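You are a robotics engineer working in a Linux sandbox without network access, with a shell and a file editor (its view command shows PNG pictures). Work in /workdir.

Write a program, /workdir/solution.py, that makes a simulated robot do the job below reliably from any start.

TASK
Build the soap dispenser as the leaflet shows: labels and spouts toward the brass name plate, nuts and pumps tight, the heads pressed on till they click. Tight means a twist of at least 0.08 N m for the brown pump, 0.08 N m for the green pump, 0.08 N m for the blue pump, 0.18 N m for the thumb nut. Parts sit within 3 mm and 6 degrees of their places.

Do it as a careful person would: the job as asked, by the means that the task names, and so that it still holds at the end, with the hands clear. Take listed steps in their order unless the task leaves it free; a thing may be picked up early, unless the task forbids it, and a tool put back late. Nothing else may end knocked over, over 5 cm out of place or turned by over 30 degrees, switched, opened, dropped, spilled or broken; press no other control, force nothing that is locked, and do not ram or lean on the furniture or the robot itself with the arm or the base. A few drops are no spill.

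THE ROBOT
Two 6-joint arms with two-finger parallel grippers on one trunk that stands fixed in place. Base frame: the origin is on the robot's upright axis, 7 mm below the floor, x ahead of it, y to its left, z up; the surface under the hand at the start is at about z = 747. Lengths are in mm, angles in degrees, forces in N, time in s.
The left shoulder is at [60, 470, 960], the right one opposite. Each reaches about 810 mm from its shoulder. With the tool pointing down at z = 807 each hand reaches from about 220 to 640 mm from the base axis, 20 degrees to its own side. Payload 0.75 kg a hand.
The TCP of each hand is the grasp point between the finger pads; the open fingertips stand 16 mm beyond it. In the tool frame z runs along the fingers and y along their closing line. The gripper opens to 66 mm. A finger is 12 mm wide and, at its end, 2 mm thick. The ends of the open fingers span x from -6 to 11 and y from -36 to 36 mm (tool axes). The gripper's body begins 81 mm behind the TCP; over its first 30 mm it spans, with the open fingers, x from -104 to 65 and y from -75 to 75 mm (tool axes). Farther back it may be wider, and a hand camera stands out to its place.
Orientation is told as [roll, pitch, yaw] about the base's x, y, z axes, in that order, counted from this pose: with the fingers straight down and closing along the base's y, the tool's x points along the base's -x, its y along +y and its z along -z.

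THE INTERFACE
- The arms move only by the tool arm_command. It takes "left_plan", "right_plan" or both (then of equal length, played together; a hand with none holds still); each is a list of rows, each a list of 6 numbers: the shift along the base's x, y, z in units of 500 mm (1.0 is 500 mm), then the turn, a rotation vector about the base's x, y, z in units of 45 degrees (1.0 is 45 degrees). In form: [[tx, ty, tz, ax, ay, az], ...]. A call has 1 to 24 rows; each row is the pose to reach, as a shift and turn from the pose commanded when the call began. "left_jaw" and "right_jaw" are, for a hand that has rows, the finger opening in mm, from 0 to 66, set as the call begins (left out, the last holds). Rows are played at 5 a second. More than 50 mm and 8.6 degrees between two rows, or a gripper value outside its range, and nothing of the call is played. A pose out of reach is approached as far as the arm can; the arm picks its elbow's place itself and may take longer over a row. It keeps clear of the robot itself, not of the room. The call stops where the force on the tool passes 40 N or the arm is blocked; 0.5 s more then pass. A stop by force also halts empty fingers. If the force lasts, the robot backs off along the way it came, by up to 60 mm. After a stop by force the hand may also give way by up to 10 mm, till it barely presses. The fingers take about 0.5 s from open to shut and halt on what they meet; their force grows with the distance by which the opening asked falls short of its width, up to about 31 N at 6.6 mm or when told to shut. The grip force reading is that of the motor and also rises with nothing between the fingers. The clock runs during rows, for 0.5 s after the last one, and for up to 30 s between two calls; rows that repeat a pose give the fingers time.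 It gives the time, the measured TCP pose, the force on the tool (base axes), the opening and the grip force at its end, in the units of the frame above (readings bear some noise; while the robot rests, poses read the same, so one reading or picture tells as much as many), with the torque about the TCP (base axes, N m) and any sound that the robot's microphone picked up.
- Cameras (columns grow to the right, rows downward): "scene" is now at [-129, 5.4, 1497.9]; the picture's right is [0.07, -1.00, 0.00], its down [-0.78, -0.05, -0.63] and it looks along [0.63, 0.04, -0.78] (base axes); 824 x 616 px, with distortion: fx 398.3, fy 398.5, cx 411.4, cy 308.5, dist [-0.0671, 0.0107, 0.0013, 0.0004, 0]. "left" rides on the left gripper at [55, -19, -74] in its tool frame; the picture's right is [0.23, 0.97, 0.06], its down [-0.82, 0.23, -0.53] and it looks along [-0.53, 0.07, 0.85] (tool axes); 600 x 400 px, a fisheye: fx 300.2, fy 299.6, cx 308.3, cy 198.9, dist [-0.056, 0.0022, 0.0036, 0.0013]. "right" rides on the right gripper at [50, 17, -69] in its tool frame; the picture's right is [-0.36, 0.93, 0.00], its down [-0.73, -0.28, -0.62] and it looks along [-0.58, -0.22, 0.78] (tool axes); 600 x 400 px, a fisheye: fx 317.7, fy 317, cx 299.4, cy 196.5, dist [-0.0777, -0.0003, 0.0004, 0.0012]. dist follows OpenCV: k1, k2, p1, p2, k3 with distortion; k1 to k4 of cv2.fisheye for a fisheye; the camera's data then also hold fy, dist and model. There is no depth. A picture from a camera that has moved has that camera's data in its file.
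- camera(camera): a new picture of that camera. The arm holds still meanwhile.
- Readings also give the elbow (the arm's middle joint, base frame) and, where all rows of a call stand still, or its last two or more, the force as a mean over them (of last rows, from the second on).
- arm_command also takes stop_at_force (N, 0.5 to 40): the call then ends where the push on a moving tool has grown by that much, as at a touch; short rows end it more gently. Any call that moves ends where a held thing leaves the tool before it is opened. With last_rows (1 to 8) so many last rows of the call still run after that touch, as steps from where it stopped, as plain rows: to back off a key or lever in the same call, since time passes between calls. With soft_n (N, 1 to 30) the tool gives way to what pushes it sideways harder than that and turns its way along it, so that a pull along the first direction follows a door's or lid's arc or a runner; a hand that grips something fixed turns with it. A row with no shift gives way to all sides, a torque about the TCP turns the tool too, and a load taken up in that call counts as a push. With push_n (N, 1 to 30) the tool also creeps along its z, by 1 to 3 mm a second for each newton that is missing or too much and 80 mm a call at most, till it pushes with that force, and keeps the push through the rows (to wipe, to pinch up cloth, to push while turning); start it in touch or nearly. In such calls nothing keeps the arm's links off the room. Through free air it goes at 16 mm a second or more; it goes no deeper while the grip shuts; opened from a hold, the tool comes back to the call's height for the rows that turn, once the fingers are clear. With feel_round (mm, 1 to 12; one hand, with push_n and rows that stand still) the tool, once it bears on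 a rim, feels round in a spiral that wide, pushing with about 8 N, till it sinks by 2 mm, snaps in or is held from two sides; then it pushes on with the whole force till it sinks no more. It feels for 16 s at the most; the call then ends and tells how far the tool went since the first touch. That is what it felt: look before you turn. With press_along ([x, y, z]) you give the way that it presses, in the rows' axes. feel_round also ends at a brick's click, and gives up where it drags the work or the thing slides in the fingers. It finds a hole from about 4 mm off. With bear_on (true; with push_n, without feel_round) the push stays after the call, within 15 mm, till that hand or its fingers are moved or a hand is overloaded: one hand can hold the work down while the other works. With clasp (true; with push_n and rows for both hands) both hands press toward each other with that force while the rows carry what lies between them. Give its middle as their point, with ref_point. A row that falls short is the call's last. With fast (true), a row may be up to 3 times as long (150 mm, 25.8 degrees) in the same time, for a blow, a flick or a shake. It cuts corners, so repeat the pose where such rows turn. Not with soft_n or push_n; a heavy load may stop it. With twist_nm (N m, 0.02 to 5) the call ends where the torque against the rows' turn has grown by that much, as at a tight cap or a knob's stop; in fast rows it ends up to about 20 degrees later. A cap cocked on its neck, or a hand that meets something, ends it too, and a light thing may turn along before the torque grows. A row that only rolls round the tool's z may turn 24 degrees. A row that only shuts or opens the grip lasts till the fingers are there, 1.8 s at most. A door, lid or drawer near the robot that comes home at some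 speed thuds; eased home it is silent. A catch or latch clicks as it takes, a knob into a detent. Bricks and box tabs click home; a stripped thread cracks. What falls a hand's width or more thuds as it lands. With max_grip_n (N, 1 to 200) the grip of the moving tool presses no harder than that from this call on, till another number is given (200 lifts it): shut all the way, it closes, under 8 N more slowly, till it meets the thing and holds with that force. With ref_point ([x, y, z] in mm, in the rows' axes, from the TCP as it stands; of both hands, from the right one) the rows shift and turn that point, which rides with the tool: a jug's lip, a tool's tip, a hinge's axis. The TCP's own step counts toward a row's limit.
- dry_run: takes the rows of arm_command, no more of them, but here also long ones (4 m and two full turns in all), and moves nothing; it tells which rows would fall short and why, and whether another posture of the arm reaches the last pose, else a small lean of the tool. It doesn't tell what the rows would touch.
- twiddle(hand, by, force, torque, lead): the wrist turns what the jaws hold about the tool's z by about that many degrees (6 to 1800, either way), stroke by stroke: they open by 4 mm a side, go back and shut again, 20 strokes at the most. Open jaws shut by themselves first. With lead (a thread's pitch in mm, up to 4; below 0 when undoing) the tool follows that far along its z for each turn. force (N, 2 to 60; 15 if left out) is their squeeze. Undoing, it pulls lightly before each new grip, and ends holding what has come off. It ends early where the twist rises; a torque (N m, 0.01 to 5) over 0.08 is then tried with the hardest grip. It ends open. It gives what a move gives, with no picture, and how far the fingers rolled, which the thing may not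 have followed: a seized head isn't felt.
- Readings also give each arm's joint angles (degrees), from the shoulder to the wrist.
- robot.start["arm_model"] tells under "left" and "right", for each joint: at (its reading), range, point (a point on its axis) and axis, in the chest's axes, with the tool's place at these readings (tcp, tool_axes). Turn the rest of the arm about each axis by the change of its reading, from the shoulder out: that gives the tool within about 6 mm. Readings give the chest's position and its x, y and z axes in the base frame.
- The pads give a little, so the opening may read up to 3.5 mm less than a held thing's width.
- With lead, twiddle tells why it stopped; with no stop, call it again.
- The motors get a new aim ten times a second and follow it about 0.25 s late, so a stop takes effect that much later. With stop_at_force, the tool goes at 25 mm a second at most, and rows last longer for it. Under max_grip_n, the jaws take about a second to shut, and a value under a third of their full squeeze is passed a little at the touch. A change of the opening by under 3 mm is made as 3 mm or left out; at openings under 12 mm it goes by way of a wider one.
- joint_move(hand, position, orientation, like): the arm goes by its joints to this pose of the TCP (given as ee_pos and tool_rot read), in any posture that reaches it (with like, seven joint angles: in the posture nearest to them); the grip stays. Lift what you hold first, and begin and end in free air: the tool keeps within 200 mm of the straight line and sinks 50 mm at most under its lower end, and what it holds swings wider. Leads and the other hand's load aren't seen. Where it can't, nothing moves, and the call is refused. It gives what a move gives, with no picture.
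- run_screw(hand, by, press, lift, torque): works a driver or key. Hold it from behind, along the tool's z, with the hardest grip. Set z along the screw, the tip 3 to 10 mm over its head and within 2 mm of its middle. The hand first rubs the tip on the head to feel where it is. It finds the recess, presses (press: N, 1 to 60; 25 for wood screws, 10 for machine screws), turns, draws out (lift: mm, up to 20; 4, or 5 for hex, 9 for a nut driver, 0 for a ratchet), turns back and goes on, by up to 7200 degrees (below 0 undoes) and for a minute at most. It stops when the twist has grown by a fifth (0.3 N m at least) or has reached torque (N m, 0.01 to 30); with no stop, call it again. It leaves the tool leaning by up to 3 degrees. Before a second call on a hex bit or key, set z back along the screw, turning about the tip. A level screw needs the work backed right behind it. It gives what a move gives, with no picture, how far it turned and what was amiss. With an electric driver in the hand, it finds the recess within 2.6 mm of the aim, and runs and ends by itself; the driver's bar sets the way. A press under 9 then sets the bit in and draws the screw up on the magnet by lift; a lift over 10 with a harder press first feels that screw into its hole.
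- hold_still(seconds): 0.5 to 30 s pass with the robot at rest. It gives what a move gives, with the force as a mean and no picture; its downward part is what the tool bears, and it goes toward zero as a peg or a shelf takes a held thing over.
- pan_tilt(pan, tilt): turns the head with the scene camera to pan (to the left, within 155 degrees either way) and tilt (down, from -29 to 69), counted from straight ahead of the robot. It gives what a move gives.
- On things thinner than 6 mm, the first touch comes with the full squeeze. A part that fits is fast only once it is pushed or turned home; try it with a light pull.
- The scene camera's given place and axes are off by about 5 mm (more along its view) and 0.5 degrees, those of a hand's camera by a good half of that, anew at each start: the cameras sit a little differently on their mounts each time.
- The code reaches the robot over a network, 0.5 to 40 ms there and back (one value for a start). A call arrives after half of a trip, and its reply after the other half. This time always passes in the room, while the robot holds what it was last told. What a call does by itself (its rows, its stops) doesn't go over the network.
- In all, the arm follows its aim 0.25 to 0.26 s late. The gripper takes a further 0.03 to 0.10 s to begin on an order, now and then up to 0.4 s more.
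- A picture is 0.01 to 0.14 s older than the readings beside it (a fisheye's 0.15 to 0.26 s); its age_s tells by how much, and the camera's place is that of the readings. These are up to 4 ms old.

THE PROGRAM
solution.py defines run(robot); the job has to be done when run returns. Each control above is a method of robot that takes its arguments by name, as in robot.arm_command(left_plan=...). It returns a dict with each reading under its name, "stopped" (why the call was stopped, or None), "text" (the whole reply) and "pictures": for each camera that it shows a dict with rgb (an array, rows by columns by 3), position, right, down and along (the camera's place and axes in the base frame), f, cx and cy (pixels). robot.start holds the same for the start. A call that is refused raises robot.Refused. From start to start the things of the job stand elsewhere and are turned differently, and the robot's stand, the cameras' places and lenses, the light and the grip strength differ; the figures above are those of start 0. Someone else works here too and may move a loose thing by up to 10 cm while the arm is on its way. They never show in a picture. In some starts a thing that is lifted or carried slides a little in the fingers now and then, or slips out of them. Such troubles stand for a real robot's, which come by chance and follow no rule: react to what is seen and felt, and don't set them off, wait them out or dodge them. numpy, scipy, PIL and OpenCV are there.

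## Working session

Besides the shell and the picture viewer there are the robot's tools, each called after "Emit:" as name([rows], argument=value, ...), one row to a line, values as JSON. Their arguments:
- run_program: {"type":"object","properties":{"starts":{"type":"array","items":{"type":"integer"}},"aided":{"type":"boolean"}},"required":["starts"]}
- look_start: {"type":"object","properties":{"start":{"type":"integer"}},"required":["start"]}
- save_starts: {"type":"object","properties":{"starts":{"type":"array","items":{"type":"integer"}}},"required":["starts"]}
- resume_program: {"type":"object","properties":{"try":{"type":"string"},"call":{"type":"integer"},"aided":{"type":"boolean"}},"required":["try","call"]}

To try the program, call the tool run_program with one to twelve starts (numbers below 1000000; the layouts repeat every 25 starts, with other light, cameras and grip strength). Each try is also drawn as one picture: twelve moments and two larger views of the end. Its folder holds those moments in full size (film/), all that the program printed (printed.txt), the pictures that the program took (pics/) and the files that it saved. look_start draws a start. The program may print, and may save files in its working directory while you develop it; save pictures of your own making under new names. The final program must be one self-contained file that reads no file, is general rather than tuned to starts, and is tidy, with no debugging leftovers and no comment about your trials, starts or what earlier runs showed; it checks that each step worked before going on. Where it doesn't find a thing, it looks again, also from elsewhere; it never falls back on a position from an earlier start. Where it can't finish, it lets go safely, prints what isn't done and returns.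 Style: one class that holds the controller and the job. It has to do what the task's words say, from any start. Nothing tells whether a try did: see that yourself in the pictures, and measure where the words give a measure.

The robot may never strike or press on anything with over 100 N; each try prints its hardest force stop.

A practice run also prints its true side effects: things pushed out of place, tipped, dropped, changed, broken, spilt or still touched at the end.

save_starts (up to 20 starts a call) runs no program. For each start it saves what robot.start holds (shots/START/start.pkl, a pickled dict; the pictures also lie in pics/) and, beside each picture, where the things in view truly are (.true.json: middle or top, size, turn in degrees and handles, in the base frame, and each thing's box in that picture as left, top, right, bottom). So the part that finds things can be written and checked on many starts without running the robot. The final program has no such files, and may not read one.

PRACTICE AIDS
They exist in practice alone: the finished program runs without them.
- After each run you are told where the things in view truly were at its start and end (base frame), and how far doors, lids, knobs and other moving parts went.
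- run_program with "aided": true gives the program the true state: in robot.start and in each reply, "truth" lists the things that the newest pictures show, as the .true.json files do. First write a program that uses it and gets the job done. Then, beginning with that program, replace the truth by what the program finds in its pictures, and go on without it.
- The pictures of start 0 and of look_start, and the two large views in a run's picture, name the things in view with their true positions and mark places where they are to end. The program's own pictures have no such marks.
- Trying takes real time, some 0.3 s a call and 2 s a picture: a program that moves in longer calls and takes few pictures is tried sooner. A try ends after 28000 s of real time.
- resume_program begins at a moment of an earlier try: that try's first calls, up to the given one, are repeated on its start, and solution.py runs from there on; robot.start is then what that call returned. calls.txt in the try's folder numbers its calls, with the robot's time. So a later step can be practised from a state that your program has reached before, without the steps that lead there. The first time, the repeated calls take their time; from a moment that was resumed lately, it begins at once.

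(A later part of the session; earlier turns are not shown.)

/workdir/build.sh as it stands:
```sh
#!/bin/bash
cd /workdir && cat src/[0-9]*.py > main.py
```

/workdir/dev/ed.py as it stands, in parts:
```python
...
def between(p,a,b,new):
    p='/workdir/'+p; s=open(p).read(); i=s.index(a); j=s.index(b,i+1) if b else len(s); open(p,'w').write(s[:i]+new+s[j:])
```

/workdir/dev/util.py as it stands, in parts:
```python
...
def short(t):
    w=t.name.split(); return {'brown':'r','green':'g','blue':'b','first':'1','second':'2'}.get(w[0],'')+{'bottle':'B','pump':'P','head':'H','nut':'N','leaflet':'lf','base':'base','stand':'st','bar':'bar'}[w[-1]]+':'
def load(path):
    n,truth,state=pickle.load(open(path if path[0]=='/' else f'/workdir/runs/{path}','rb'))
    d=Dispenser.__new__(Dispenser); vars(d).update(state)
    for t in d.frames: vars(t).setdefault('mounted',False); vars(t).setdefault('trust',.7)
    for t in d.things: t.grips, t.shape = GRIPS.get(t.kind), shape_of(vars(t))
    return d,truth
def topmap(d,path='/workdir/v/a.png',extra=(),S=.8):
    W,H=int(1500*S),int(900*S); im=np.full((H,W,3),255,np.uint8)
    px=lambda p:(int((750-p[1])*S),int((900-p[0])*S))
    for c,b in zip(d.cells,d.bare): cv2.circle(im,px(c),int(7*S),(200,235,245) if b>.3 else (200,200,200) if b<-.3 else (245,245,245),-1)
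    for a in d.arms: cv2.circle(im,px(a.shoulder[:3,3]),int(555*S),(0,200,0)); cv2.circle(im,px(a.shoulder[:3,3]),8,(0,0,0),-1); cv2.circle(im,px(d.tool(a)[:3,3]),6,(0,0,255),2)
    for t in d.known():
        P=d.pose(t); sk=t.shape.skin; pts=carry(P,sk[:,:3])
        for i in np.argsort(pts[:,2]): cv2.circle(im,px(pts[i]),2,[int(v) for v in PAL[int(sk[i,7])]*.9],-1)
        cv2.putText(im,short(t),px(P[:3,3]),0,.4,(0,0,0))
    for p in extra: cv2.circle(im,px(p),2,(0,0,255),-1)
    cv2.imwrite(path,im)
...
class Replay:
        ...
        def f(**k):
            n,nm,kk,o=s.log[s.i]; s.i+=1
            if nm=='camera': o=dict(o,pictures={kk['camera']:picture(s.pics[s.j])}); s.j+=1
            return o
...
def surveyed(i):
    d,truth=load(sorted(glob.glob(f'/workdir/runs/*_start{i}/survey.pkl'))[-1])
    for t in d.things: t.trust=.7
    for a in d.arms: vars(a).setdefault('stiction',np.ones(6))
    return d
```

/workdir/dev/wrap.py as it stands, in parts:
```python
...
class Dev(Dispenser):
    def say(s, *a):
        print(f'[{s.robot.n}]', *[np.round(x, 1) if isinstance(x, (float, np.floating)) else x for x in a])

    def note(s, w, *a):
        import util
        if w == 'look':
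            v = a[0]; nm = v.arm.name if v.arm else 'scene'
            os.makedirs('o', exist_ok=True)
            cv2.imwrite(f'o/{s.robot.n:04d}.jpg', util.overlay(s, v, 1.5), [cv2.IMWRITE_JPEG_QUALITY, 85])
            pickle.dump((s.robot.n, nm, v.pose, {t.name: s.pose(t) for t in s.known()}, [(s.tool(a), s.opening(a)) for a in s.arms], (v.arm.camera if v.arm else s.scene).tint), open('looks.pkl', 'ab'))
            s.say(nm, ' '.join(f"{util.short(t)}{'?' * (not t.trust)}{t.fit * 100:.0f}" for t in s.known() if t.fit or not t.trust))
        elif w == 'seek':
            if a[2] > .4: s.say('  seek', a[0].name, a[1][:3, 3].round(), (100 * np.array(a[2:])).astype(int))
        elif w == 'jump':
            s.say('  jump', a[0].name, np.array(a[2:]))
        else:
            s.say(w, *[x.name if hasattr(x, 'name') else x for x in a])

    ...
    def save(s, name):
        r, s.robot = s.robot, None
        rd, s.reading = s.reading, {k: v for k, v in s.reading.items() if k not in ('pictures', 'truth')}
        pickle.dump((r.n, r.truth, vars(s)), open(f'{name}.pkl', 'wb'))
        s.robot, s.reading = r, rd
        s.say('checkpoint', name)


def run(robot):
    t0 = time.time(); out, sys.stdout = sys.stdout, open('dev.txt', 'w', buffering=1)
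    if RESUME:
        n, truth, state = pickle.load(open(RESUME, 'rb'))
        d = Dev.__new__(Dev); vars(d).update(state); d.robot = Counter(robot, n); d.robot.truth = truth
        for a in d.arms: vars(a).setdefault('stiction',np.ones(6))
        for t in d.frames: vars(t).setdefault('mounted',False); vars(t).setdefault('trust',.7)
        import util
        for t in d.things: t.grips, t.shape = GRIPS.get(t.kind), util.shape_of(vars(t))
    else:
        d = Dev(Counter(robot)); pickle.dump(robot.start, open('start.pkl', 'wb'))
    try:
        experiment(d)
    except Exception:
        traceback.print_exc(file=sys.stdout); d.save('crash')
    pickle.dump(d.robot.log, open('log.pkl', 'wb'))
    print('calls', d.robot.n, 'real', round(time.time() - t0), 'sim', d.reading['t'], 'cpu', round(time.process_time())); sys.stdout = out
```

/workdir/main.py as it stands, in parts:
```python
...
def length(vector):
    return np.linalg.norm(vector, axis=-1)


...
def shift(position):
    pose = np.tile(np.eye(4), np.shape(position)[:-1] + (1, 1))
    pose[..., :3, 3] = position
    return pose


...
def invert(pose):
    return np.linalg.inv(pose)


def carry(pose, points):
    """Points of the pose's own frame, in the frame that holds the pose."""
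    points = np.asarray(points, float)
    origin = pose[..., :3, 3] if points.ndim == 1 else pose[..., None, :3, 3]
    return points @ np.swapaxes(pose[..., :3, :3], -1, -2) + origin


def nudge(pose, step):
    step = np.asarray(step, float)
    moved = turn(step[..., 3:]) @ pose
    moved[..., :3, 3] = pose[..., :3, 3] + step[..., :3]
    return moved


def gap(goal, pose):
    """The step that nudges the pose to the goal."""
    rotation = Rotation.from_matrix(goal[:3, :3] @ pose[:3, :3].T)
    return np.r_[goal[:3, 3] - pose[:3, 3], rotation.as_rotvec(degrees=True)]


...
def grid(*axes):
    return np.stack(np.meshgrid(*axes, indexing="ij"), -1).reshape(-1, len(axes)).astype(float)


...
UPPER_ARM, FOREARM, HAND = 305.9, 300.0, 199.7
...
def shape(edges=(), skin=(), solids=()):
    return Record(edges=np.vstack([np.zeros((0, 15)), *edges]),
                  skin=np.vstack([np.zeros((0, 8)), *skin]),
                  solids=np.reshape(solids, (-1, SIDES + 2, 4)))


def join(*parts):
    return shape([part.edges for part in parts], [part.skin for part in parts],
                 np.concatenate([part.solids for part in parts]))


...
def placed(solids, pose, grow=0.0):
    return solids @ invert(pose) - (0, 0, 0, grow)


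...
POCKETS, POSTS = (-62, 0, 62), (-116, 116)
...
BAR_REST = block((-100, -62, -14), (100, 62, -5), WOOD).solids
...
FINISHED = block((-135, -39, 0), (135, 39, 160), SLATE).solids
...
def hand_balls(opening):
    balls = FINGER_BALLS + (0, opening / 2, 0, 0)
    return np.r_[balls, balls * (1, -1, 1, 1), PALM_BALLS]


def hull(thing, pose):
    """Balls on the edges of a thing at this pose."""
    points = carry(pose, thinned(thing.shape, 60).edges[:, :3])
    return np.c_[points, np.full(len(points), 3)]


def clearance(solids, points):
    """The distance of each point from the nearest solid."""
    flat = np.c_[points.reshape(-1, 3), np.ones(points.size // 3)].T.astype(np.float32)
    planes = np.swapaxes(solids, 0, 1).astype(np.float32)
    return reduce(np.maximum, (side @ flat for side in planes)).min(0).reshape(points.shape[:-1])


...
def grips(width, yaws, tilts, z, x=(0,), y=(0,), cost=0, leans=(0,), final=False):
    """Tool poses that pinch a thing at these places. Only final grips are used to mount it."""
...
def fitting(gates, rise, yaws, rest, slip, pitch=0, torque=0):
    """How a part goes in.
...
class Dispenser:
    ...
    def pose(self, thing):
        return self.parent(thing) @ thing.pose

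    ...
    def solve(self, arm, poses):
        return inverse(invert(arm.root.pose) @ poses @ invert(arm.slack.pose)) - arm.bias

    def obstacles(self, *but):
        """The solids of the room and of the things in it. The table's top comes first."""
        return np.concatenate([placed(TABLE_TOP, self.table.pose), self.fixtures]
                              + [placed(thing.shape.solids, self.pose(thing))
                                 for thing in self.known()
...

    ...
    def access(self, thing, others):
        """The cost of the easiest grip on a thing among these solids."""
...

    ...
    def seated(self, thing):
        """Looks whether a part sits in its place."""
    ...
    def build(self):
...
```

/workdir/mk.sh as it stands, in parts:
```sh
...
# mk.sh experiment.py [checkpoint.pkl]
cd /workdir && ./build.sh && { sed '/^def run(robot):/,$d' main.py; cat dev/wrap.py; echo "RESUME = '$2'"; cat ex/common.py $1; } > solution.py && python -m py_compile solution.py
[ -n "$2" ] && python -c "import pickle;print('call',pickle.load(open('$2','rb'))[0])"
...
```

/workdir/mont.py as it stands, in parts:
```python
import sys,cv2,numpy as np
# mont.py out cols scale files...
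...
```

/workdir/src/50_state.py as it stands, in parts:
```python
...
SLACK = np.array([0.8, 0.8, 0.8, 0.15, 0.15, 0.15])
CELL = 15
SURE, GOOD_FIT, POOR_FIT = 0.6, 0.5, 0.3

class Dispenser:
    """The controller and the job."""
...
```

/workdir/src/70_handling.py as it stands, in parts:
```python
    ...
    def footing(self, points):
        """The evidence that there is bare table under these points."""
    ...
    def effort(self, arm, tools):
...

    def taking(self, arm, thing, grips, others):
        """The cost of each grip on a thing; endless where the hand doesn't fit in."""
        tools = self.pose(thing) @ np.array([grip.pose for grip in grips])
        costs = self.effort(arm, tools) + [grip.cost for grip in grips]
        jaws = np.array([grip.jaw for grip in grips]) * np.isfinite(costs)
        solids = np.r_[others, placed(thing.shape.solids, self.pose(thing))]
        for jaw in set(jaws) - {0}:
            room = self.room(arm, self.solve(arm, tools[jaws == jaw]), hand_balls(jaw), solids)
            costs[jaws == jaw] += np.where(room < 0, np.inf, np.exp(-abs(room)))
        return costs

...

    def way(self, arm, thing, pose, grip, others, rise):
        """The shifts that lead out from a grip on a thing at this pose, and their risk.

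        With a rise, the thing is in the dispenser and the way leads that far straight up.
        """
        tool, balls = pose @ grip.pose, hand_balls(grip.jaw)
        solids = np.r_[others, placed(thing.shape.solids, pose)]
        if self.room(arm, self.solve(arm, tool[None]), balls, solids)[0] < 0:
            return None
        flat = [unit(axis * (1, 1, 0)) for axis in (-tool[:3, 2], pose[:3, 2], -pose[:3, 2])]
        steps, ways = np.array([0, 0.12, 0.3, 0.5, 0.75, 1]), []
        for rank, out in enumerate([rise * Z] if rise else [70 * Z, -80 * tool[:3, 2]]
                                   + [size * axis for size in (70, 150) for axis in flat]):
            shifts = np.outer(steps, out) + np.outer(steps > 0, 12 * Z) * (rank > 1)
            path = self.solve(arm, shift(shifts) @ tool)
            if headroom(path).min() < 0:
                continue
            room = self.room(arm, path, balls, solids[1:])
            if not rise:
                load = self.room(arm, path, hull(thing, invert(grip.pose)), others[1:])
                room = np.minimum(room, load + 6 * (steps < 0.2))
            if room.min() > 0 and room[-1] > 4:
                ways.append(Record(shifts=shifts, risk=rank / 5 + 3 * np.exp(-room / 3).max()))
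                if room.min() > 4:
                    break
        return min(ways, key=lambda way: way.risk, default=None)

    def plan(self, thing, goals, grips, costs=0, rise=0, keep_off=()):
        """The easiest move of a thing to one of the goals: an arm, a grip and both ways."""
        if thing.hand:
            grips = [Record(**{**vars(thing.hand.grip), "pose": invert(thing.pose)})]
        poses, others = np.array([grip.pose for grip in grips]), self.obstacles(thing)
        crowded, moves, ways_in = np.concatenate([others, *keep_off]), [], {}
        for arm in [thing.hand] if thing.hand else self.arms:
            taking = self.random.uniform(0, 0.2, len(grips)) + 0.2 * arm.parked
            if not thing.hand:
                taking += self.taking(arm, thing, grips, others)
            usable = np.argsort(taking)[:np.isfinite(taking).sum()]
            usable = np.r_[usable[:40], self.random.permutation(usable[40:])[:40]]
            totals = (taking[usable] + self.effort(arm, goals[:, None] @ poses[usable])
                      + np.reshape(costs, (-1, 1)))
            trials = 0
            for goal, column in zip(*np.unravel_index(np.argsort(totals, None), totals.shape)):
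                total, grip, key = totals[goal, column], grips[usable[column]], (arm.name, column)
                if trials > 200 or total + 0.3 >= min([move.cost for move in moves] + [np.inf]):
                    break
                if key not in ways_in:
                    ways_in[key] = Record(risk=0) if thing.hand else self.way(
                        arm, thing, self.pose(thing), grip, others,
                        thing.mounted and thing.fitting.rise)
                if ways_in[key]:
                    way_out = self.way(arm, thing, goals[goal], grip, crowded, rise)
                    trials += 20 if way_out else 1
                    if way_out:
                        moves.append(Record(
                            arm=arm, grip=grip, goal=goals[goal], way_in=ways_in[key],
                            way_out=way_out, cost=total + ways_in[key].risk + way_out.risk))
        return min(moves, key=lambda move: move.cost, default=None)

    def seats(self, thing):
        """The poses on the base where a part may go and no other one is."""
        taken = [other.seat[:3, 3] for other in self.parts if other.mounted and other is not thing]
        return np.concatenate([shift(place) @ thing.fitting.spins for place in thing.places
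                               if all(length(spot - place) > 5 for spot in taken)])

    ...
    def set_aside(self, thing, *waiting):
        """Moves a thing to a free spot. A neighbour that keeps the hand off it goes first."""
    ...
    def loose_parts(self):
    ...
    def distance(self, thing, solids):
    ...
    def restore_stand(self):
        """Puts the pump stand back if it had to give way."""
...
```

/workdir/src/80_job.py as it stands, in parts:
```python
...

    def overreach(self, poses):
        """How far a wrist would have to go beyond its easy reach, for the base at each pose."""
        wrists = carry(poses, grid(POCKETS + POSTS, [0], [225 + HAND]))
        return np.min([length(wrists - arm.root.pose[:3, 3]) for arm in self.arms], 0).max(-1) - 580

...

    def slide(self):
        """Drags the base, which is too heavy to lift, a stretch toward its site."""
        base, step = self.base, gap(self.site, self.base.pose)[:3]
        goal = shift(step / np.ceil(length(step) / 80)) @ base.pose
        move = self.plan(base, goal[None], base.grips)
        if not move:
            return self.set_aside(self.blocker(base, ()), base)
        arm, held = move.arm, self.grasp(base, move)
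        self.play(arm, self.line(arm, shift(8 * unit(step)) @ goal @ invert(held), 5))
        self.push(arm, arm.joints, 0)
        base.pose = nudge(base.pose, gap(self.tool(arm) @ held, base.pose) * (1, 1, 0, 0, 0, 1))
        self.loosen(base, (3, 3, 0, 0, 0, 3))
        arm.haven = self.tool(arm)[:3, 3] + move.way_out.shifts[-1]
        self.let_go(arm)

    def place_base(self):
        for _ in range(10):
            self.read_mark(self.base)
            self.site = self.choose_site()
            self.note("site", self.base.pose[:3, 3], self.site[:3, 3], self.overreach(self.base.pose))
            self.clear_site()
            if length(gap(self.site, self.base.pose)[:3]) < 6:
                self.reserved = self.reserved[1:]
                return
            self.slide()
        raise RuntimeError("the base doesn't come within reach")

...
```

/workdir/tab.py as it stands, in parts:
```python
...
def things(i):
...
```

```bash
cd /workdir && ./e <<'E'
sub('src/50_state.py','CELL = 15\n','CELL, STROKE = 15, 158\n')
between('dev/util.py','def load(path):','def topmap','''def upgrade(d):
    new=Dispenser(Record(start=pickle.load(open('/workdir/shots/0/start.pkl','rb'))))
    for a,b in zip(d.frames+d.arms,new.frames+new.arms):
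        for k,v in vars(b).items():
            if k not in vars(a) or k in('grips','shape','fitting','places','rests'): setattr(a,k,v)
    for k,v in vars(new).items(): vars(d).setdefault(k,v)
    d.parts=d.bottles+[d.bar]+d.nuts+d.pumps+d.heads
    for b,p,h in zip(d.bottles,d.pumps,d.heads): p.support,h.support=b,p
    if d.home is None and d.ceiling==70:
        d.home=d.stand.pose; d.fixtures=np.r_[d.fixtures,placed(BAR_REST,d.bar.pose)]
        for t in d.things: t.trust=t.trust or .7
def load(path):
    n,truth,state=pickle.load(open(path if path[0]=='/' else f'/workdir/runs/{path}','rb'))
    d=Dispenser.__new__(Dispenser); vars(d).update(state); upgrade(d)
    return d,truth
''')
between('dev/wrap.py',"        for a in d.arms: vars(a).setdefault('stiction'","    else:\n        d = Dev(",'''        import util; util.upgrade(d)
''')
sub('dev/wrap.py',"        elif w == 'jump':","""        elif w == 'begin':
            s.say('BEGIN', a[0].name, 't', s.reading['t']); s.save(util.short(a[0])[:-1])
        elif w == 'trouble':
            s.say('TROUBLE', ' < '.join(f.name for f in traceback.extract_tb(sys.exc_info()[2])[:0:-1])); s.save(f'trouble{s.robot.n}')
        elif w == 'jump':""")
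E
cat > dev/dry.py <<'E'
from util import *
import traceback
class Dry(Dispenser):
    def note(s,w,*a):
        if w=='move': s.out.append(f"{short(a[0])}{a[1].name[0]}{a[2]:.1f}"); s.moves+=1
        if w=='site': s.out.append(f'site{(a[1]-a[0])[:2].round()}')
        if w=='trouble': s.out.append('TROUBLE('+str(sys.exc_info()[1])+')')
    def look(s,arm=None):
        s.looks+=1
        for t in s.things: t.fit=.8
    def play(s,arm,path,jaw=None,force=None,**o):
        arm.joints=np.array(path[-1]); s.rows+=len(path)+3.5
        if force is not None and force.any(): s.clicks+=1
        if jaw is not None: s.reading[arm.name+'_opening']=jaw
        return False
    def roll(s,arm,angle,*a,**o): arm.joints=np.r_[arm.joints[:5],min(angle,160)]; return True
    def jaw(s,arm,o): s.reading[arm.name+'_opening']=o or arm.grip.width-1
    def twist(s,arm): return .4
    def start_thread(s,*a): return True
if __name__=='__main__':
  import io,contextlib
  for i in map(int,sys.argv[2:]):
    d=surveyed(i); d.__class__=Dry; d.out=[]; d.looks=d.rows=d.moves=0; d.robot=Record(Refused=KeyError); d.random=np.random.default_rng(int(sys.argv[1])); t0=time.time()
    for t in [d.base]+d.bottles: t.votes[0]+=1000
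    with contextlib.redirect_stdout(io.StringIO()):
        try: d.build()
        except Exception: d.out.append(traceback.format_exc())
    print(i,'OK' if all(t.done for t in d.parts) else 'FAIL',f'cpu {time.time()-t0:.0f} moves {d.moves} rows {d.rows:.0f}',' '.join(d.out)[:700],flush=True)
    topmap(d,f'/tmp/top{i}.png')
E
./build.sh; export OMP_NUM_THREADS=1 OPENBLAS_NUM_THREADS=1; (python dev/dry.py 0 0 2 4 6 > /tmp/a.txt 2>&1 &  python dev/dry.py 0 1 3 5 7 > /tmp/b.txt 2>&1; wait); cat /tmp/a.txt /tmp/b.txt
```

```text
0 FAIL cpu 5 moves 19 rows 3160 site[0. 0.] st:r2.4 2N:r4.6 st:r1.0 rB:l1.1 gB:l0.9 bB:l1.1 bar:l1.8 1N:r2.4 1N:l2.2 2N:l1.9 rP:r3.7 gP:r3.4 bP:r4.8 bP:r3.1 rH:l1.5 gH:r2.9 gH:l1.0 bH:r1.7 bH:l1.1
2 FAIL cpu 11 moves 29 rows 3938 site[ -30. -160.] rP:r9.0 gP:r3.5 st:r4.8 bP:r6.3 rH:r1.4 gH:r2.2 st:r2.6 base:l1.2 site[ -20. -100.] base:r1.3 site[-10. -40.] base:r1.0 site[10.  0.] base:r1.0 site[0. 0.] rB:l5.2 rB:r1.0 gB:l2.7 gB:r1.0 bB:l2.9 bB:r1.0 bar:l4.9 bar:l3.4 bar:r3.5 1N:r1.5 2N:r1.6 rP:r3.4 gP:r4.1 bP:r3.0 rH:r0.8 gH:r0.8 bH:r3.2 bH:r0.8
4 FAIL cpu 4 moves 0 rows 27 TROUBLE(there is no place within reach for the base) TROUBLE(there is no place within reach for the base) TROUBLE(there is no place within reach for the base) TROUBLE(there is no place within reach for the base) TROUBLE(there is no place within reach for the base) TROUBLE(there is no place within reach for the base) TROUBLE(there is no place within reach for the base)
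6 FAIL cpu 9 moves 25 rows 3543 site[ 30. 190.] rB:l1.5 rP:r11.5 st:r2.1 bP:r7.2 st:r0.8 base:l1.4 site[ 20. 120.] base:l1.1 site[10. 50.] base:l1.1 site[0. 0.] rB:l0.8 gB:l0.8 bB:l0.8 bar:l1.9 1N:r2.8 1N:l2.1 2N:l1.8 rP:l4.2 gP:r4.8 gP:l5.6 bP:l4.1 rH:r1.4 rH:l1.1 gH:r1.7 gH:l1.0 bH:r1.9 bH:l1.2
1 FAIL cpu 12 moves 26 rows 3744 site[-110.  -40.] 1N:r1.8 st:r3.5 gP:r5.9 st:r2.1 base:l1.2 site[-40. -20.] rH:r31.8 base:l1.1 site[0. 0.] rB:l0.6 gB:l0.8 bB:l0.9 bar:l1.7 1N:r2.0 2N:l3.1 2N:l1.6 rP:r4.1 gP:r3.4 bP:r3.4 rH:r27.4 rH:l4.5 rH:l0.8 gH:l1.7 gH:l0.7 bH:l34.7 bH:l7.1 bH:r1.8 bH:r0.8
3 FAIL cpu 7 moves 24 rows 3134 site[-20. 250.] bB:l2.0 base:l1.0 site[-20. 160.] base:l0.9 site[-10. 110.] base:l1.0 site[-10.  30.] base:l0.9 site[10. 10.] base:l0.9 site[0. 0.] rB:l0.8 gB:l0.6 bB:l0.8 bar:l2.1 1N:l1.6 2N:r3.0 2N:l1.9 rP:r4.7 rP:l3.6 gP:l3.5 bP:r5.7 bP:l3.8 rH:r2.0 rH:l0.8 gH:r1.3 gH:l1.0 bH:r1.9 bH:l1.1
5 FAIL cpu 22 moves 33 rows 3328 site[-60.  30.] 1N:l3.9 st:r3.0 rP:r4.0 st:r1.3 base:r1.4 site[0. 0.] rB:l0.9 gB:l0.8 bB:l1.8 bB:l0.9 bar:l1.7 1N:l1.6 gH:l3.4 gH:l1.2 gH:l1.1 TROUBLE(the second nut can't be moved) gH:l1.0 gH:l0.9 gH:l0.9 TROUBLE(the second nut can't be moved) st:r2.3 gH:l1.1 gH:l1.0 TROUBLE(the second nut can't be moved) gP:r6.9 gH:l1.1 gH:l0.8 TROUBLE(the second nut can't be moved) gH:l0.9 bH:r3.4 bH:r1.9 TROUBLE(the second nut can't be moved) bH:r1.8 bH:r1.8 bH:r1.8 TROUBLE(the second nut can't be moved) bH:r1.6 bH:r1.5 bH:r1.6 TROUBLE(the second nut can't be moved) st:r1.1
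7 FAIL cpu 7 moves 21 rows 3060 site[ -40. -100.] gP:r6.2 base:r1.6 site[-10. -50.] base:r1.1 site[ 0. 10.] base:r1.1 site[0. 0.] rB:r0.6 gB:l2.8 gB:r0.9 bB:l2.5 bB:r1.0 bar:l3.6 bar:r2.7 1N:r1.6 2N:r1.6 2N:r1.6 rP:r4.0 gP:r3.9 bP:r4.0 rH:r1.3 rH:r0.7 gH:r0.9 bH:r1.0
```

```bash
cd /workdir && ./e <<'E'
sub('dev/dry.py',"    def start_thread","    def seated(s,t): return True\n    def start_thread")
E
cat > dev/t25.py <<'E'
from util import *
for i in (4,5,1,2):
    d=surveyed(i); topmap(d,f'/tmp/top{i}.png')
    print(i,[(short(t),round(float(d.access(t,d.obstacles(t))),1),round(float(d.access(t,d.obstacles(*d.things[1:]))),1),t.pose[:2,3].round().tolist()) for t in d.parts])
E
python dev/t25.py; python mont.py v/a.png 2 .75 /tmp/top{4,5,1,2}.png
```

```text
4 [('rB:', 0.0, 0.0, [403.0, 346.0]), ('gB:', 0.0, 0.0, [346.0, 442.0]), ('bB:', 0.0, 0.0, [504.0, 351.0]), ('bar:', 0.0, 0.0, [323.0, 259.0]), ('1N:', 0.0, 0.0, [354.0, -174.0]), ('2N:', 0.2, 0.2, [235.0, 201.0]), ('rP:', inf, 0.5, [612.0, -170.0]), ('gP:', 0.1, 0.1, [387.0, -52.0]), ('bP:', 0.0, 0.0, [443.0, -280.0]), ('rH:', 0.1, 0.1, [368.0, -317.0]), ('gH:', 0.0, 0.0, [501.0, -381.0]), ('bH:', inf, 0.6, [564.0, -65.0])]
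5 [('rB:', 0.0, 0.0, [476.0, 390.0]), ('gB:', 0.1, 0.1, [528.0, 202.0]), ('bB:', 0.3, 0.3, [679.0, 417.0]), ('bar:', 0.1, 0.1, [340.0, 365.0]), ('1N:', 0.0, 0.0, [284.0, 61.0]), ('2N:', 1.1, 1.1, [599.0, 81.0]), ('rP:', inf, 0.1, [420.0, -362.0]), ('gP:', 0.7, 0.1, [556.0, -371.0]), ('bP:', 0.6, 0.0, [507.0, -406.0]), ('rH:', 0.4, 0.4, [242.0, -351.0]), ('gH:', 1.5, 1.2, [542.0, 1.0]), ('bH:', 0.0, 0.0, [281.0, -117.0])]
1 [('rB:', 0.0, 0.0, [479.0, 273.0]), ('gB:', 0.0, 0.0, [565.0, 329.0]), ('bB:', 0.0, 0.0, [403.0, 240.0]), ('bar:', 0.1, 0.1, [427.0, 442.0]), ('1N:', 0.1, 0.1, [325.0, 10.0]), ('2N:', 1.1, 1.1, [602.0, 69.0]), ('rP:', 0.1, 0.1, [369.0, -204.0]), ('gP:', inf, 0.6, [648.0, -165.0]), ('bP:', 0.1, 0.1, [468.0, -312.0]), ('rH:', inf, 0.7, [580.0, -70.0]), ('gH:', 0.4, 0.4, [574.0, 165.0]), ('bH:', inf, 3.3, [674.0, 91.0])]
2 [('rB:', 1.2, 1.2, [637.0, 49.0]), ('gB:', 0.1, 0.1, [568.0, 251.0]), ('bB:', 0.1, 0.1, [625.0, 445.0]), ('bar:', 0.3, 0.3, [270.0, 311.0]), ('1N:', 0.1, 0.1, [419.0, -370.0]), ('2N:', 0.1, 0.0, [498.0, -313.0]), ('rP:', 3.1, 3.1, [645.0, -58.0]), ('gP:', 0.0, 0.0, [379.0, -163.0]), ('bP:', inf, 1.4, [709.0, -346.0]), ('rH:', 0.0, 0.0, [365.0, -90.0]), ('gH:', 0.1, 0.1, [445.0, -124.0]), ('bH:', 0.1, 0.1, [497.0, -201.0])]
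```

View /workdir/v/a.png

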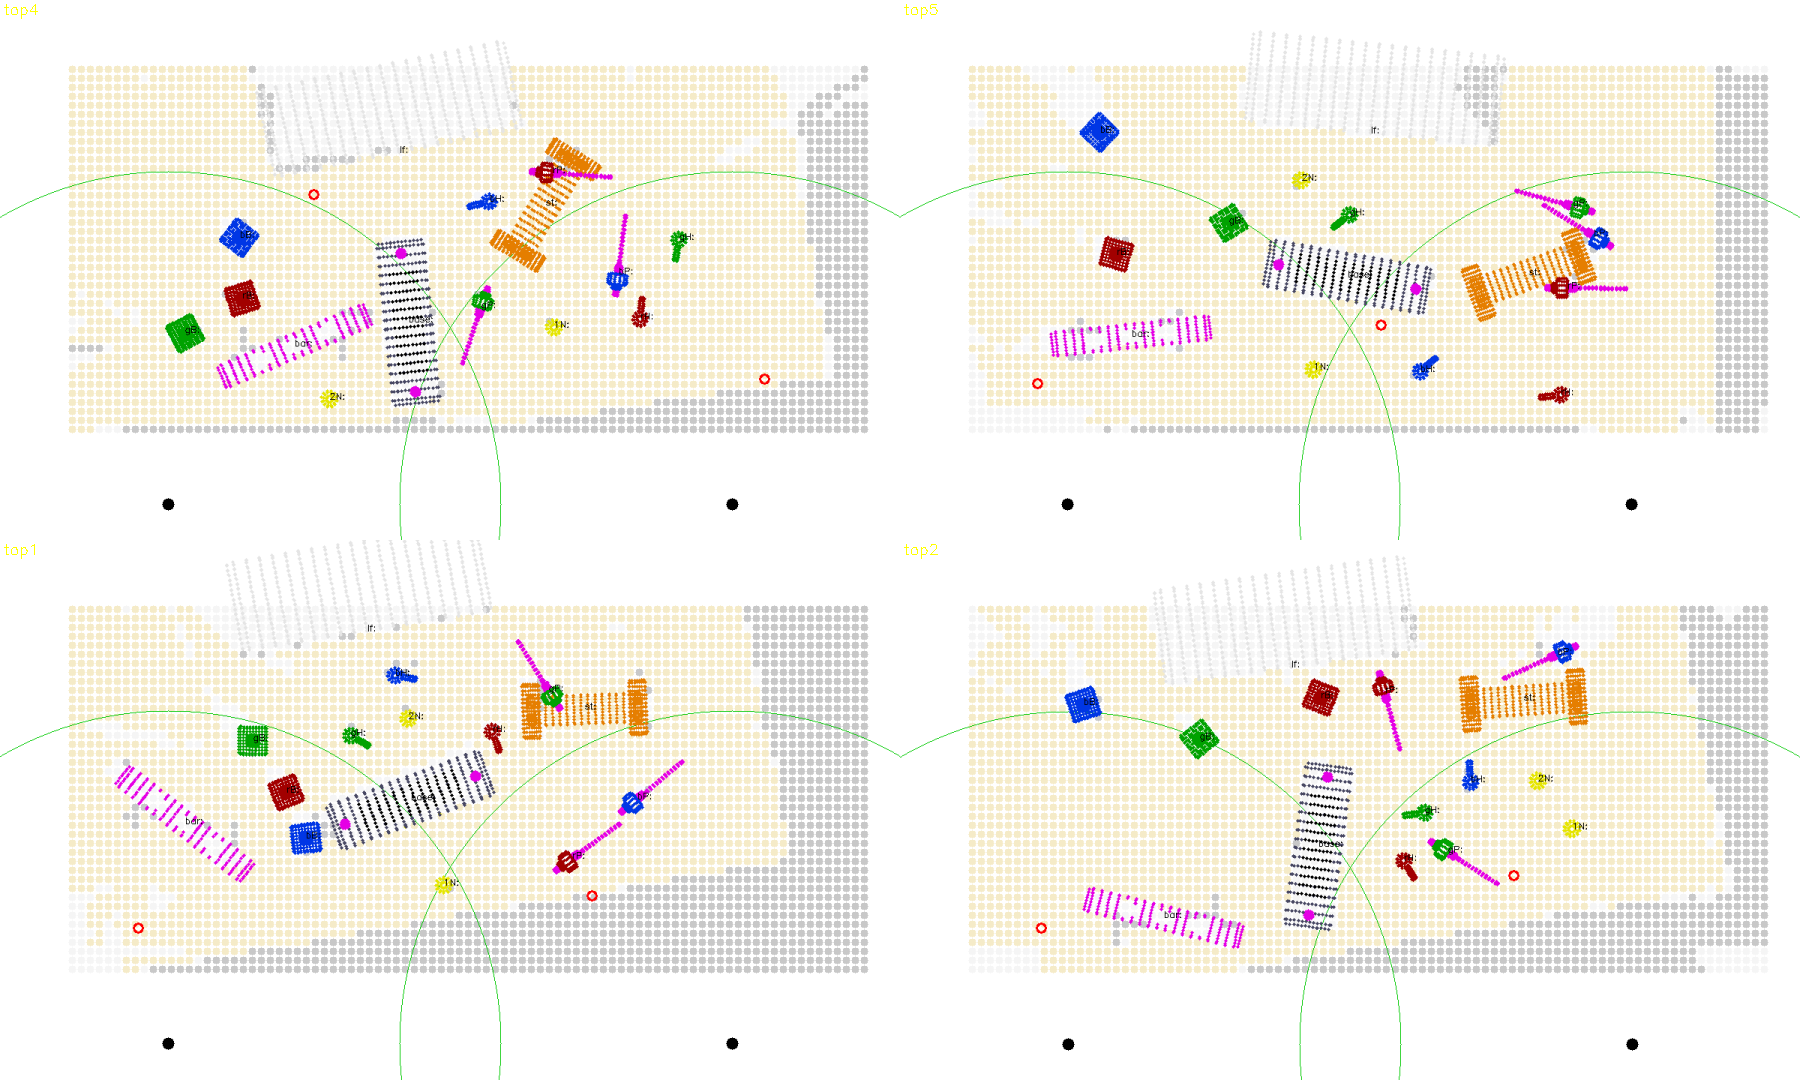

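```bash
cd /workdir && ./e <<'E'
p='src/70_handling.py'
between(p,'    def taking(','    def way(','''    def takings(self, arm, thing, grips, others):
        """Grips on a thing where the hand fits in, and their costs: the easiest and some more."""
        tools = self.pose(thing) @ np.array([grip.pose for grip in grips])
        costs = self.effort(arm, tools) + [grip.cost for grip in grips]
        jaws = np.array([grip.jaw for grip in grips]) * np.isfinite(costs)
        solids = np.r_[others, placed(thing.shape.solids, self.pose(thing))]
        for jaw in set(jaws) - {0}:
            room = self.room(arm, self.solve(arm, tools[jaws == jaw]), hand_balls(jaw), solids)
            costs[jaws == jaw] += np.where(room < 0, np.inf, np.exp(-abs(room)))
        costs += self.random.uniform(0, 0.2, len(grips))
        usable = np.argsort(costs)[:np.isfinite(costs).sum()]
        usable = np.r_[usable[:40], self.random.permutation(usable[40:])[:40]]
        return [grips[index] for index in usable], costs[usable]

    def access(self, thing, others):
        """The cost of the easiest way to take a thing from among these solids."""
        best = np.inf
        for arm in self.arms:
            for grip, cost in zip(*self.takings(arm, thing, thing.grips, others)):
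                way = cost + 1.5 < best and self.way(arm, thing, thing.pose, grip, others, 0)
                best = min(best, cost + way.risk) if way else best
        return best

''')
between(p,'    def plan(self','    def seats(','''    def plan(self, thing, goals, grips, costs=0, rise=0, keep_off=()):
        """The easiest move of a thing to one of the goals: an arm, a grip and both ways."""
        others, moves = self.obstacles(thing), []
        crowded = np.concatenate([others, *keep_off])
        for arm in [thing.hand] if thing.hand else self.arms:
            if thing.hand:
                usable = [Record(**{**vars(arm.grip), "pose": invert(thing.pose)})]
                taking, ways_in = 0, {0: Record(risk=0)}
            else:
                (usable, taking), ways_in = self.takings(arm, thing, grips, others), {}
            poses = np.reshape([grip.pose for grip in usable], (-1, 4, 4))
            totals = (taking + self.effort(arm, goals[:, None] @ poses)
                      + np.reshape(costs, (-1, 1)) + 0.2 * arm.parked)
            trials = 0
            for row, column in zip(*np.unravel_index(np.argsort(totals, None), totals.shape)):
                total, grip = totals[row, column], usable[column]
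                if trials > 200 or total + 0.3 >= min([move.cost for move in moves] + [np.inf]):
                    break
                if column not in ways_in:
                    ways_in[column] = self.way(arm, thing, self.pose(thing), grip, others,
                                               thing.mounted and thing.fitting.rise)
                way_in = ways_in[column]
                way_out = way_in and self.way(arm, thing, goals[row], grip, crowded, rise)
                trials += 20 if way_out else bool(way_in)
                if way_out:
                    moves.append(Record(arm=arm, grip=grip, goal=goals[row], way_in=way_in,
                                        way_out=way_out, cost=total + way_in.risk + way_out.risk))
        return min(moves, key=lambda move: move.cost, default=None)

''')
p='src/80_job.py'
between(p,'    def overreach(','    def slide(','''    def stretch(self, poses):
        """The longest span from shoulder to wrist that the work takes, for each pose of the base."""
        wrists = carry(poses, np.r_[grid(POCKETS, [0], [230]), grid(POSTS, [0], [190])] + Z * HAND)
        return np.min([length(wrists - arm.root.pose[:3, 3]) for arm in self.arms], 0).max(-1)

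    def sweep(self, site):
        """The solids that the base passes through on its way to a site."""
        steps = np.linspace(0, gap(site, self.base.pose), 6)
        return np.concatenate([placed(FINISHED, pose) for pose in nudge(self.base.pose, steps)])

    def in_way(self, thing, sweep):
        return self.distance(thing, sweep) < min(16, self.distance(thing, sweep[:1]) - 3)

    def hindrance(self, thing, solids):
        """The cost of taking a thing past these solids and the room's own."""
        return self.access(thing, np.r_[self.obstacles(*self.things[1:]), solids])

    def stuck(self):
        """The parts that can't be cleared away while the base stands where it does."""
        base = placed(self.base.shape.solids, self.base.pose, 3)
        return [self.bar] + [part for part in self.loose_parts() if self.hindrance(part, base) > 9]

    def choose_site(self):
        """The nearest place to slide the base to, where it leaves room for everything else."""
        steps = grid(range(-300, 301, 10), range(-300, 301, 10), [0])
        steps = steps[np.argsort(length(steps))]
        sites, outline = shift(steps) @ self.base.pose, hull(self.base, self.base.pose)[:, :3]
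        fixed, stuck = self.obstacles(self.base, *self.loose_parts())[1:], self.stuck()
        best = Record(site=None, cost=np.inf)
        for step, site, stretch in zip(steps, sites, self.stretch(sites)):
            cost = step.any() + length(step) / 100 + max(stretch - 575, 0) / 12
            if cost > best.cost or stretch > (588 if step.any() else 594):
                continue
            track, sweep = outline + np.linspace(0, step, 8)[:, None], self.sweep(site)
            room, overhang = clearance(fixed, track).min(-1), np.mean(self.footing(track) < -0.3, -1)
            if (room.min() < min(14, room[0] - 3) or overhang[-1] > max(overhang[0], 0.1)
                    or any(self.in_way(thing, sweep) for thing in stuck + [self.stand])):
                continue
            cost += 3 * np.exp(-room[-1] / 20) + sum(self.in_way(part, sweep)
                                                     for part in self.loose_parts())
            if cost < best.cost and all(self.hindrance(thing, placed(FINISHED, site, 3)) < 9
                                        for thing in stuck):
                best = Record(site=site, cost=cost)
        if best.site is None:
            raise RuntimeError("there is no place within reach for the base")
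        return best.site

    def clear_site(self):
        """Moves the parts that the base would run into, or that it or the stand would wall in."""
        sweep, stuck = self.sweep(self.site), self.stuck()
        walls = np.r_[placed(FINISHED, self.site, 3), placed(self.stand.shape.solids, self.home, 3)]
        self.reserved = [sweep, placed(FINISHED, self.site, 15)]
        for part in self.loose_parts():
            if all(part is not other for other in stuck) and (
                    self.in_way(part, sweep) or self.hindrance(part, walls) > 5):
                self.set_aside(part)
        self.restore_stand()

''')
sub(p,'self.overreach(self.base.pose)','self.stretch(self.base.pose)')
E
cat > dry.sh <<'E'
#!/bin/bash
cd /workdir; ./build.sh; export OMP_NUM_THREADS=1 OPENBLAS_NUM_THREADS=1
python dev/dry.py ${1:-0} $(seq 0 2 24) > /tmp/a.txt 2>&1 &  python dev/dry.py ${1:-0} $(seq 1 2 24) > /tmp/b.txt 2>&1; wait; cat /tmp/a.txt /tmp/b.txt | sort -n > /tmp/dry.txt
E
chmod +x dry.sh; ./dry.sh; sed -E 's/ [a-zA-Z0-9]+:[lr][0-5]\.[0-9]//g' /tmp/dry.txt
```

```text
0 OK cpu 6 moves 20 rows 3582 site[0. 0.]
1 FAIL cpu 31 moves 46 rows 5268 site[-120.  -40.] site[-50. -20.] site[0. 0.] rP:r7.9 rH:r29.3 bH:l35.4 rH:r29.2 rH:l6.7 TROUBLE(the blue head can't be moved) TROUBLE(the blue head can't be moved) TROUBLE(the blue head can't be moved) TROUBLE(the blue head can't be moved) TROUBLE(the blue head can't be moved) TROUBLE(the blue head can't be moved) TROUBLE(the blue head can't be moved)
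2 OK cpu 7 moves 23 rows 3693 site[-50.  50.] bP:r6.4 site[0. 0.] rP:r9.0
3 OK cpu 7 moves 22 rows 3118 site[-30. 200.] site[-10. 150.] site[-10.  50.] site[0. 0.]
4 FAIL cpu 17 moves 49 rows 5146 site[-20.   0.] site[0. 0.] gP:r8.9 TROUBLE(no grip brings the brown head to its place) TROUBLE(no grip brings the brown head to its place) TROUBLE(no grip brings the brown head to its place) TROUBLE(no grip brings the brown head to its place) TROUBLE(no grip brings the brown head to its place) TROUBLE(no grip brings the brown head to its place) rH:r1
5 FAIL cpu 28 moves 38 rows 4324 site[-70.  30.] site[0. 0.] gP:r6.6 TROUBLE(the brown head can't be moved) TROUBLE(the brown head can't be moved) TROUBLE(the brown head can't be moved) TROUBLE(the brown head can't be moved) TROUBLE(the brown head can't be moved) TROUBLE(the brown head can't be moved) TROUBLE(the brown head can't be moved)
6 OK cpu 9 moves 25 rows 3492 site[ 30. 180.] rP:r13.8 bP:r7.3 site[ 20. 110.] site[10. 50.] site[0. 0.]
7 OK cpu 7 moves 22 rows 3068 site[-40. -90.] gP:r6.2 site[-10. -40.] site[0. 0.] gP:r7.4
8 FAIL cpu 23 moves 48 rows 4486 site[-60. 190.] site[-20. 130.] site[-20.  50.] site[0. 0.] TROUBLE(no grip brings the green pump to its place) TROUBLE(no grip brings the green pump to its place) TROUBLE(no grip brings the green pump to its place) TROUBLE(no grip brings the green pump to its place) TROUBLE(no grip brings the green pump to its place) TROUBLE(no grip brings the gr
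9 FAIL cpu 4 moves 0 rows 25 TROUBLE(there is no place within reach for the base) TROUBLE(there is no place within reach for the base) TROUBLE(there is no place within reach for the base) TROUBLE(there is no place within reach for the base) TROUBLE(there is no place within reach for the base) TROUBLE(there is no place within reach for the base) TROUBLE(there is no place within reach for the base)
10 FAIL cpu 22 moves 0 rows 24 TROUBLE(there is no place within reach for the base) TROUBLE(there is no place within reach for the base) TROUBLE(there is no place within reach for the base) TROUBLE(there is no place within reach for the base) TROUBLE(there is no place within reach for the base) TROUBLE(there is no place within reach for the base) TROUBLE(there is no place within reach for the base)
11 OK cpu 6 moves 22 rows 3190 site[0. 0.]
12 FAIL cpu 29 moves 47 rows 4186 site[-80. 100.] rH:r9.6 site[-40.  40.] site[0. 0.] TROUBLE(no grip brings the first nut to its place) TROUBLE(no grip brings the first nut to its place) TROUBLE(no grip brings the first nut to its place) TROUBLE(no grip brings the first nut to its place) TROUBLE(no grip brings the first nut to its place) TROUBLE(no grip brings the first nut to its place) 1
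13 OK cpu 9 moves 27 rows 3672 site[ -80. -210.] site[ -50. -130.] site[-10. -90.] site[  0. -40.] site[0. 0.]
14 OK cpu 7 moves 23 rows 3384 site[-10.  90.] gP:l6.7 site[ 0. 40.] site[0. 0.]
15 FAIL cpu 16 moves 49 rows 4916 site[-160.   40.] site[-70.  50.] site[-30.  20.] site[0. 0.] bP:r7.1 TROUBLE(no grip brings the brown head to its place) TROUBLE(no grip brings the brown head to its place) TROUBLE(no grip brings the brown head to its place) TROUBLE(no grip brings the brown head to its place) TROUBLE(no grip brings the brown head to its place) TROUBLE(no grip bri
16 OK cpu 7 moves 25 rows 3721 site[-80.  30.] site[-30.  10.] site[0. 0.]
17 FAIL cpu 12 moves 46 rows 4880 site[ 10. -90.] site[  0. -30.] site[0. 0.] bar:l30.9 bar:l28.8 bar:l27.1 bar:l6.4 TROUBLE(no grip brings the lock bar to its place) bar:l29.3 bar:l29.2 bar:l29.5 bar:l7.1 TROUBLE(no grip brings the lock bar to its place) bar:l30.1 bar:l27.6 bar:l31.7 bar:l28.4 TROUBLE(no grip brings the lock bar to its place) bar:l8.0 bar:l30.2 bar:l28.2 bar:l28.7 bar:l7.0 TROUBLE(no grip brings the lock bar to its place) bar:l6.3 bar:l7.8 bar:l6.4 bar:l30.8 bar:l28.2 TROUBLE(no grip brings the lock bar to its place) bar:l6.7 bar:l6.7 bar:l30.0 bar:l28.4 bar:l28.2 TROUBLE(no grip brings the
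18 OK cpu 10 moves 27 rows 3738 site[ -30. -170.] site[ -20. -110.] site[-10. -40.] site[0. 0.]
19 OK cpu 8 moves 26 rows 3622 site[-60. 150.] rP:r7.0 gH:l9.6 site[-40.  90.] site[-20.  40.] site[0. 0.]
20 OK cpu 6 moves 18 rows 2500 site[-40.  70.] site[-20.  20.] site[0. 0.]
21 FAIL cpu 21 moves 0 rows 32 TROUBLE(there is no place within reach for the base) TROUBLE(there is no place within reach for the base) TROUBLE(there is no place within reach for the base) TROUBLE(there is no place within reach for the base) TROUBLE(there is no place within reach for the base) TROUBLE(there is no place within reach for the base) TROUBLE(there is no place within reach for the base)
22 FAIL cpu 3 moves 0 rows 33 TROUBLE(there is no place within reach for the base) TROUBLE(there is no place within reach for the base) TROUBLE(there is no place within reach for the base) TROUBLE(there is no place within reach for the base) TROUBLE(there is no place within reach for the base) TROUBLE(there is no place within reach for the base) TROUBLE(there is no place within reach for the base)
23 FAIL cpu 11 moves 48 rows 5066 site[-110. -220.] site[ -80. -160.] site[ -50. -100.] site[-20. -40.] site[0. 0.] bar:l28.5 bar:l27.5 bar:l26.2 TROUBLE(no grip brings the lock bar to its place) bar:l26.8 bar:l7.0 bar:l26.3 bar:l26.5 bar:l27.8 TROUBLE(no grip brings the lock bar to its place) bar:l26.8 bar:l26.2 bar:l27.1 TROUBLE(no grip brings the lock bar to its place) bar:l26.1 bar:l25.9 bar:l26.5 bar:l26.4 TROUBLE(no grip brings the lock bar to its place) bar:l26.7 bar:l27.0 bar:l26.1 bar:l26.4 bar:l27.4 TROUBLE(no grip brings the lock bar to its place) bar
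24 OK cpu 6 moves 21 rows 3106 site[ -30. -140.] site[-20. -60.] site[0. 0.]
```

```bash
cd /workdir && grep -E '^(1|4|5|8|12|15) ' /tmp/dry.txt | cut -c1-420; python mont.py v/a.png 3 .5 /tmp/top{1,4,5,8,9,10,12,15,17,21,22,23}.png
```

```text
1 FAIL cpu 31 moves 46 rows 5268 site[-120.  -40.] 1N:r1.8 st:r3.3 gP:r5.3 st:r2.0 base:l1.2 site[-50. -20.] base:l0.9 site[0. 0.] rB:l0.8 gB:l0.7 bB:l0.8 bar:l1.5 1N:r1.9 2N:l3.2 2N:l1.6 rP:r7.9 gP:r3.3 bP:r3.1 rH:r29.3 gH:l1.9 bH:l35.4 st:r2.9 rH:r29.2 rH:l6.7 rH:l0.9 gH:l0.8 st:r1.3 st:r1.2 st:r1.1 TROUBLE(the blue head can't be moved) st:r1.1 st:r1.2 st:r1.2 TROUBLE(the blue head can't be moved) st:r1.2 st:r1.1 s
4 FAIL cpu 17 moves 49 rows 5146 site[-20.   0.] st:r2.7 rP:r5.0 bH:r3.9 st:r1.1 base:l1.2 site[0. 0.] rB:l0.8 gB:l0.8 bB:l0.8 bar:l1.6 1N:r1.8 2N:l2.0 rP:r2.9 gP:r8.9 bP:r3.9 rH:r1.6 rH:r1.5 rH:r1.3 rH:r1.3 rH:r1.4 TROUBLE(no grip brings the brown head to its place) rH:r1.4 rH:r1.4 rH:r1.3 rH:r1.3 rH:r1.3 TROUBLE(no grip brings the brown head to its place) rH:r1.3 rH:r1.2 rH:r1.3 rH:r1.4 rH:r1.2 TROUBLE(no grip brin
5 FAIL cpu 28 moves 38 rows 4324 site[-70.  30.] 1N:r2.5 st:r2.6 rP:r3.4 st:r1.2 base:r1.3 site[0. 0.] rB:l0.9 gB:l0.9 bB:l1.8 bB:l0.9 bar:l1.7 1N:r2.0 2N:l3.1 2N:l1.5 rP:r3.6 gP:r6.6 bP:r3.8 bH:r4.8 st:r2.3 bH:r1.0 TROUBLE(the brown head can't be moved) bH:r0.9 bH:r1.0 bH:r0.9 TROUBLE(the brown head can't be moved) bH:r0.9 bH:r0.9 bH:r0.9 TROUBLE(the brown head can't be moved) bH:r1.0 bH:r0.9 bH:r1.0 TROUBLE(the bro
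8 FAIL cpu 23 moves 48 rows 4486 site[-60. 190.] rB:l1.6 base:r1.6 site[-20. 130.] base:l1.5 site[-20.  50.] base:l1.1 site[0. 0.] rB:l0.8 gB:l0.7 bB:l0.8 bar:l1.6 1N:r2.4 1N:l1.8 2N:r5.2 2N:l1.8 rP:r3.8 gP:r3.6 gP:r2.9 gP:r3.0 gP:r3.0 gP:r3.0 TROUBLE(no grip brings the green pump to its place) gP:r3.1 gP:r3.0 gP:r3.0 gP:r3.0 gP:r3.0 TROUBLE(no grip brings the green pump to its place) gP:r3.0 gP:r3.0 gP:r3.0 gP:r3.0 
12 FAIL cpu 29 moves 47 rows 4186 site[-80. 100.] gB:l1.5 st:r2.4 rP:r4.1 rH:r9.6 bH:l2.0 st:r1.0 base:r3.1 site[-40.  40.] base:l1.5 site[0. 0.] rB:l0.9 gB:l0.9 bB:l0.8 bar:l1.8 1N:r1.7 1N:r1.6 1N:r1.5 1N:r1.5 1N:r1.5 TROUBLE(no grip brings the first nut to its place) 1N:r1.4 1N:r1.5 1N:r1.4 1N:r1.4 1N:r1.5 TROUBLE(no grip brings the first nut to its place) 1N:r1.4 1N:r1.5 1N:r1.5 1N:r1.4 1N:r1.4 TROUBLE(no grip bri
15 FAIL cpu 16 moves 49 rows 4916 site[-160.   40.] base:r1.9 site[-70.  50.] base:r1.5 site[-30.  20.] base:l1.3 site[0. 0.] rB:l0.7 gB:l1.8 gB:l0.8 bB:l1.0 bar:l1.7 1N:l3.6 1N:l1.6 2N:r3.8 rP:r3.4 gP:r3.5 bP:r7.1 rH:r1.6 rH:r1.2 rH:r1.1 rH:r1.1 rH:r1.1 TROUBLE(no grip brings the brown head to its place) rH:r1.0 rH:r1.1 rH:r1.1 rH:r1.1 rH:r1.1 TROUBLE(no grip brings the brown head to its place) rH:r1.1 rH:r1.1 rH:r1
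```

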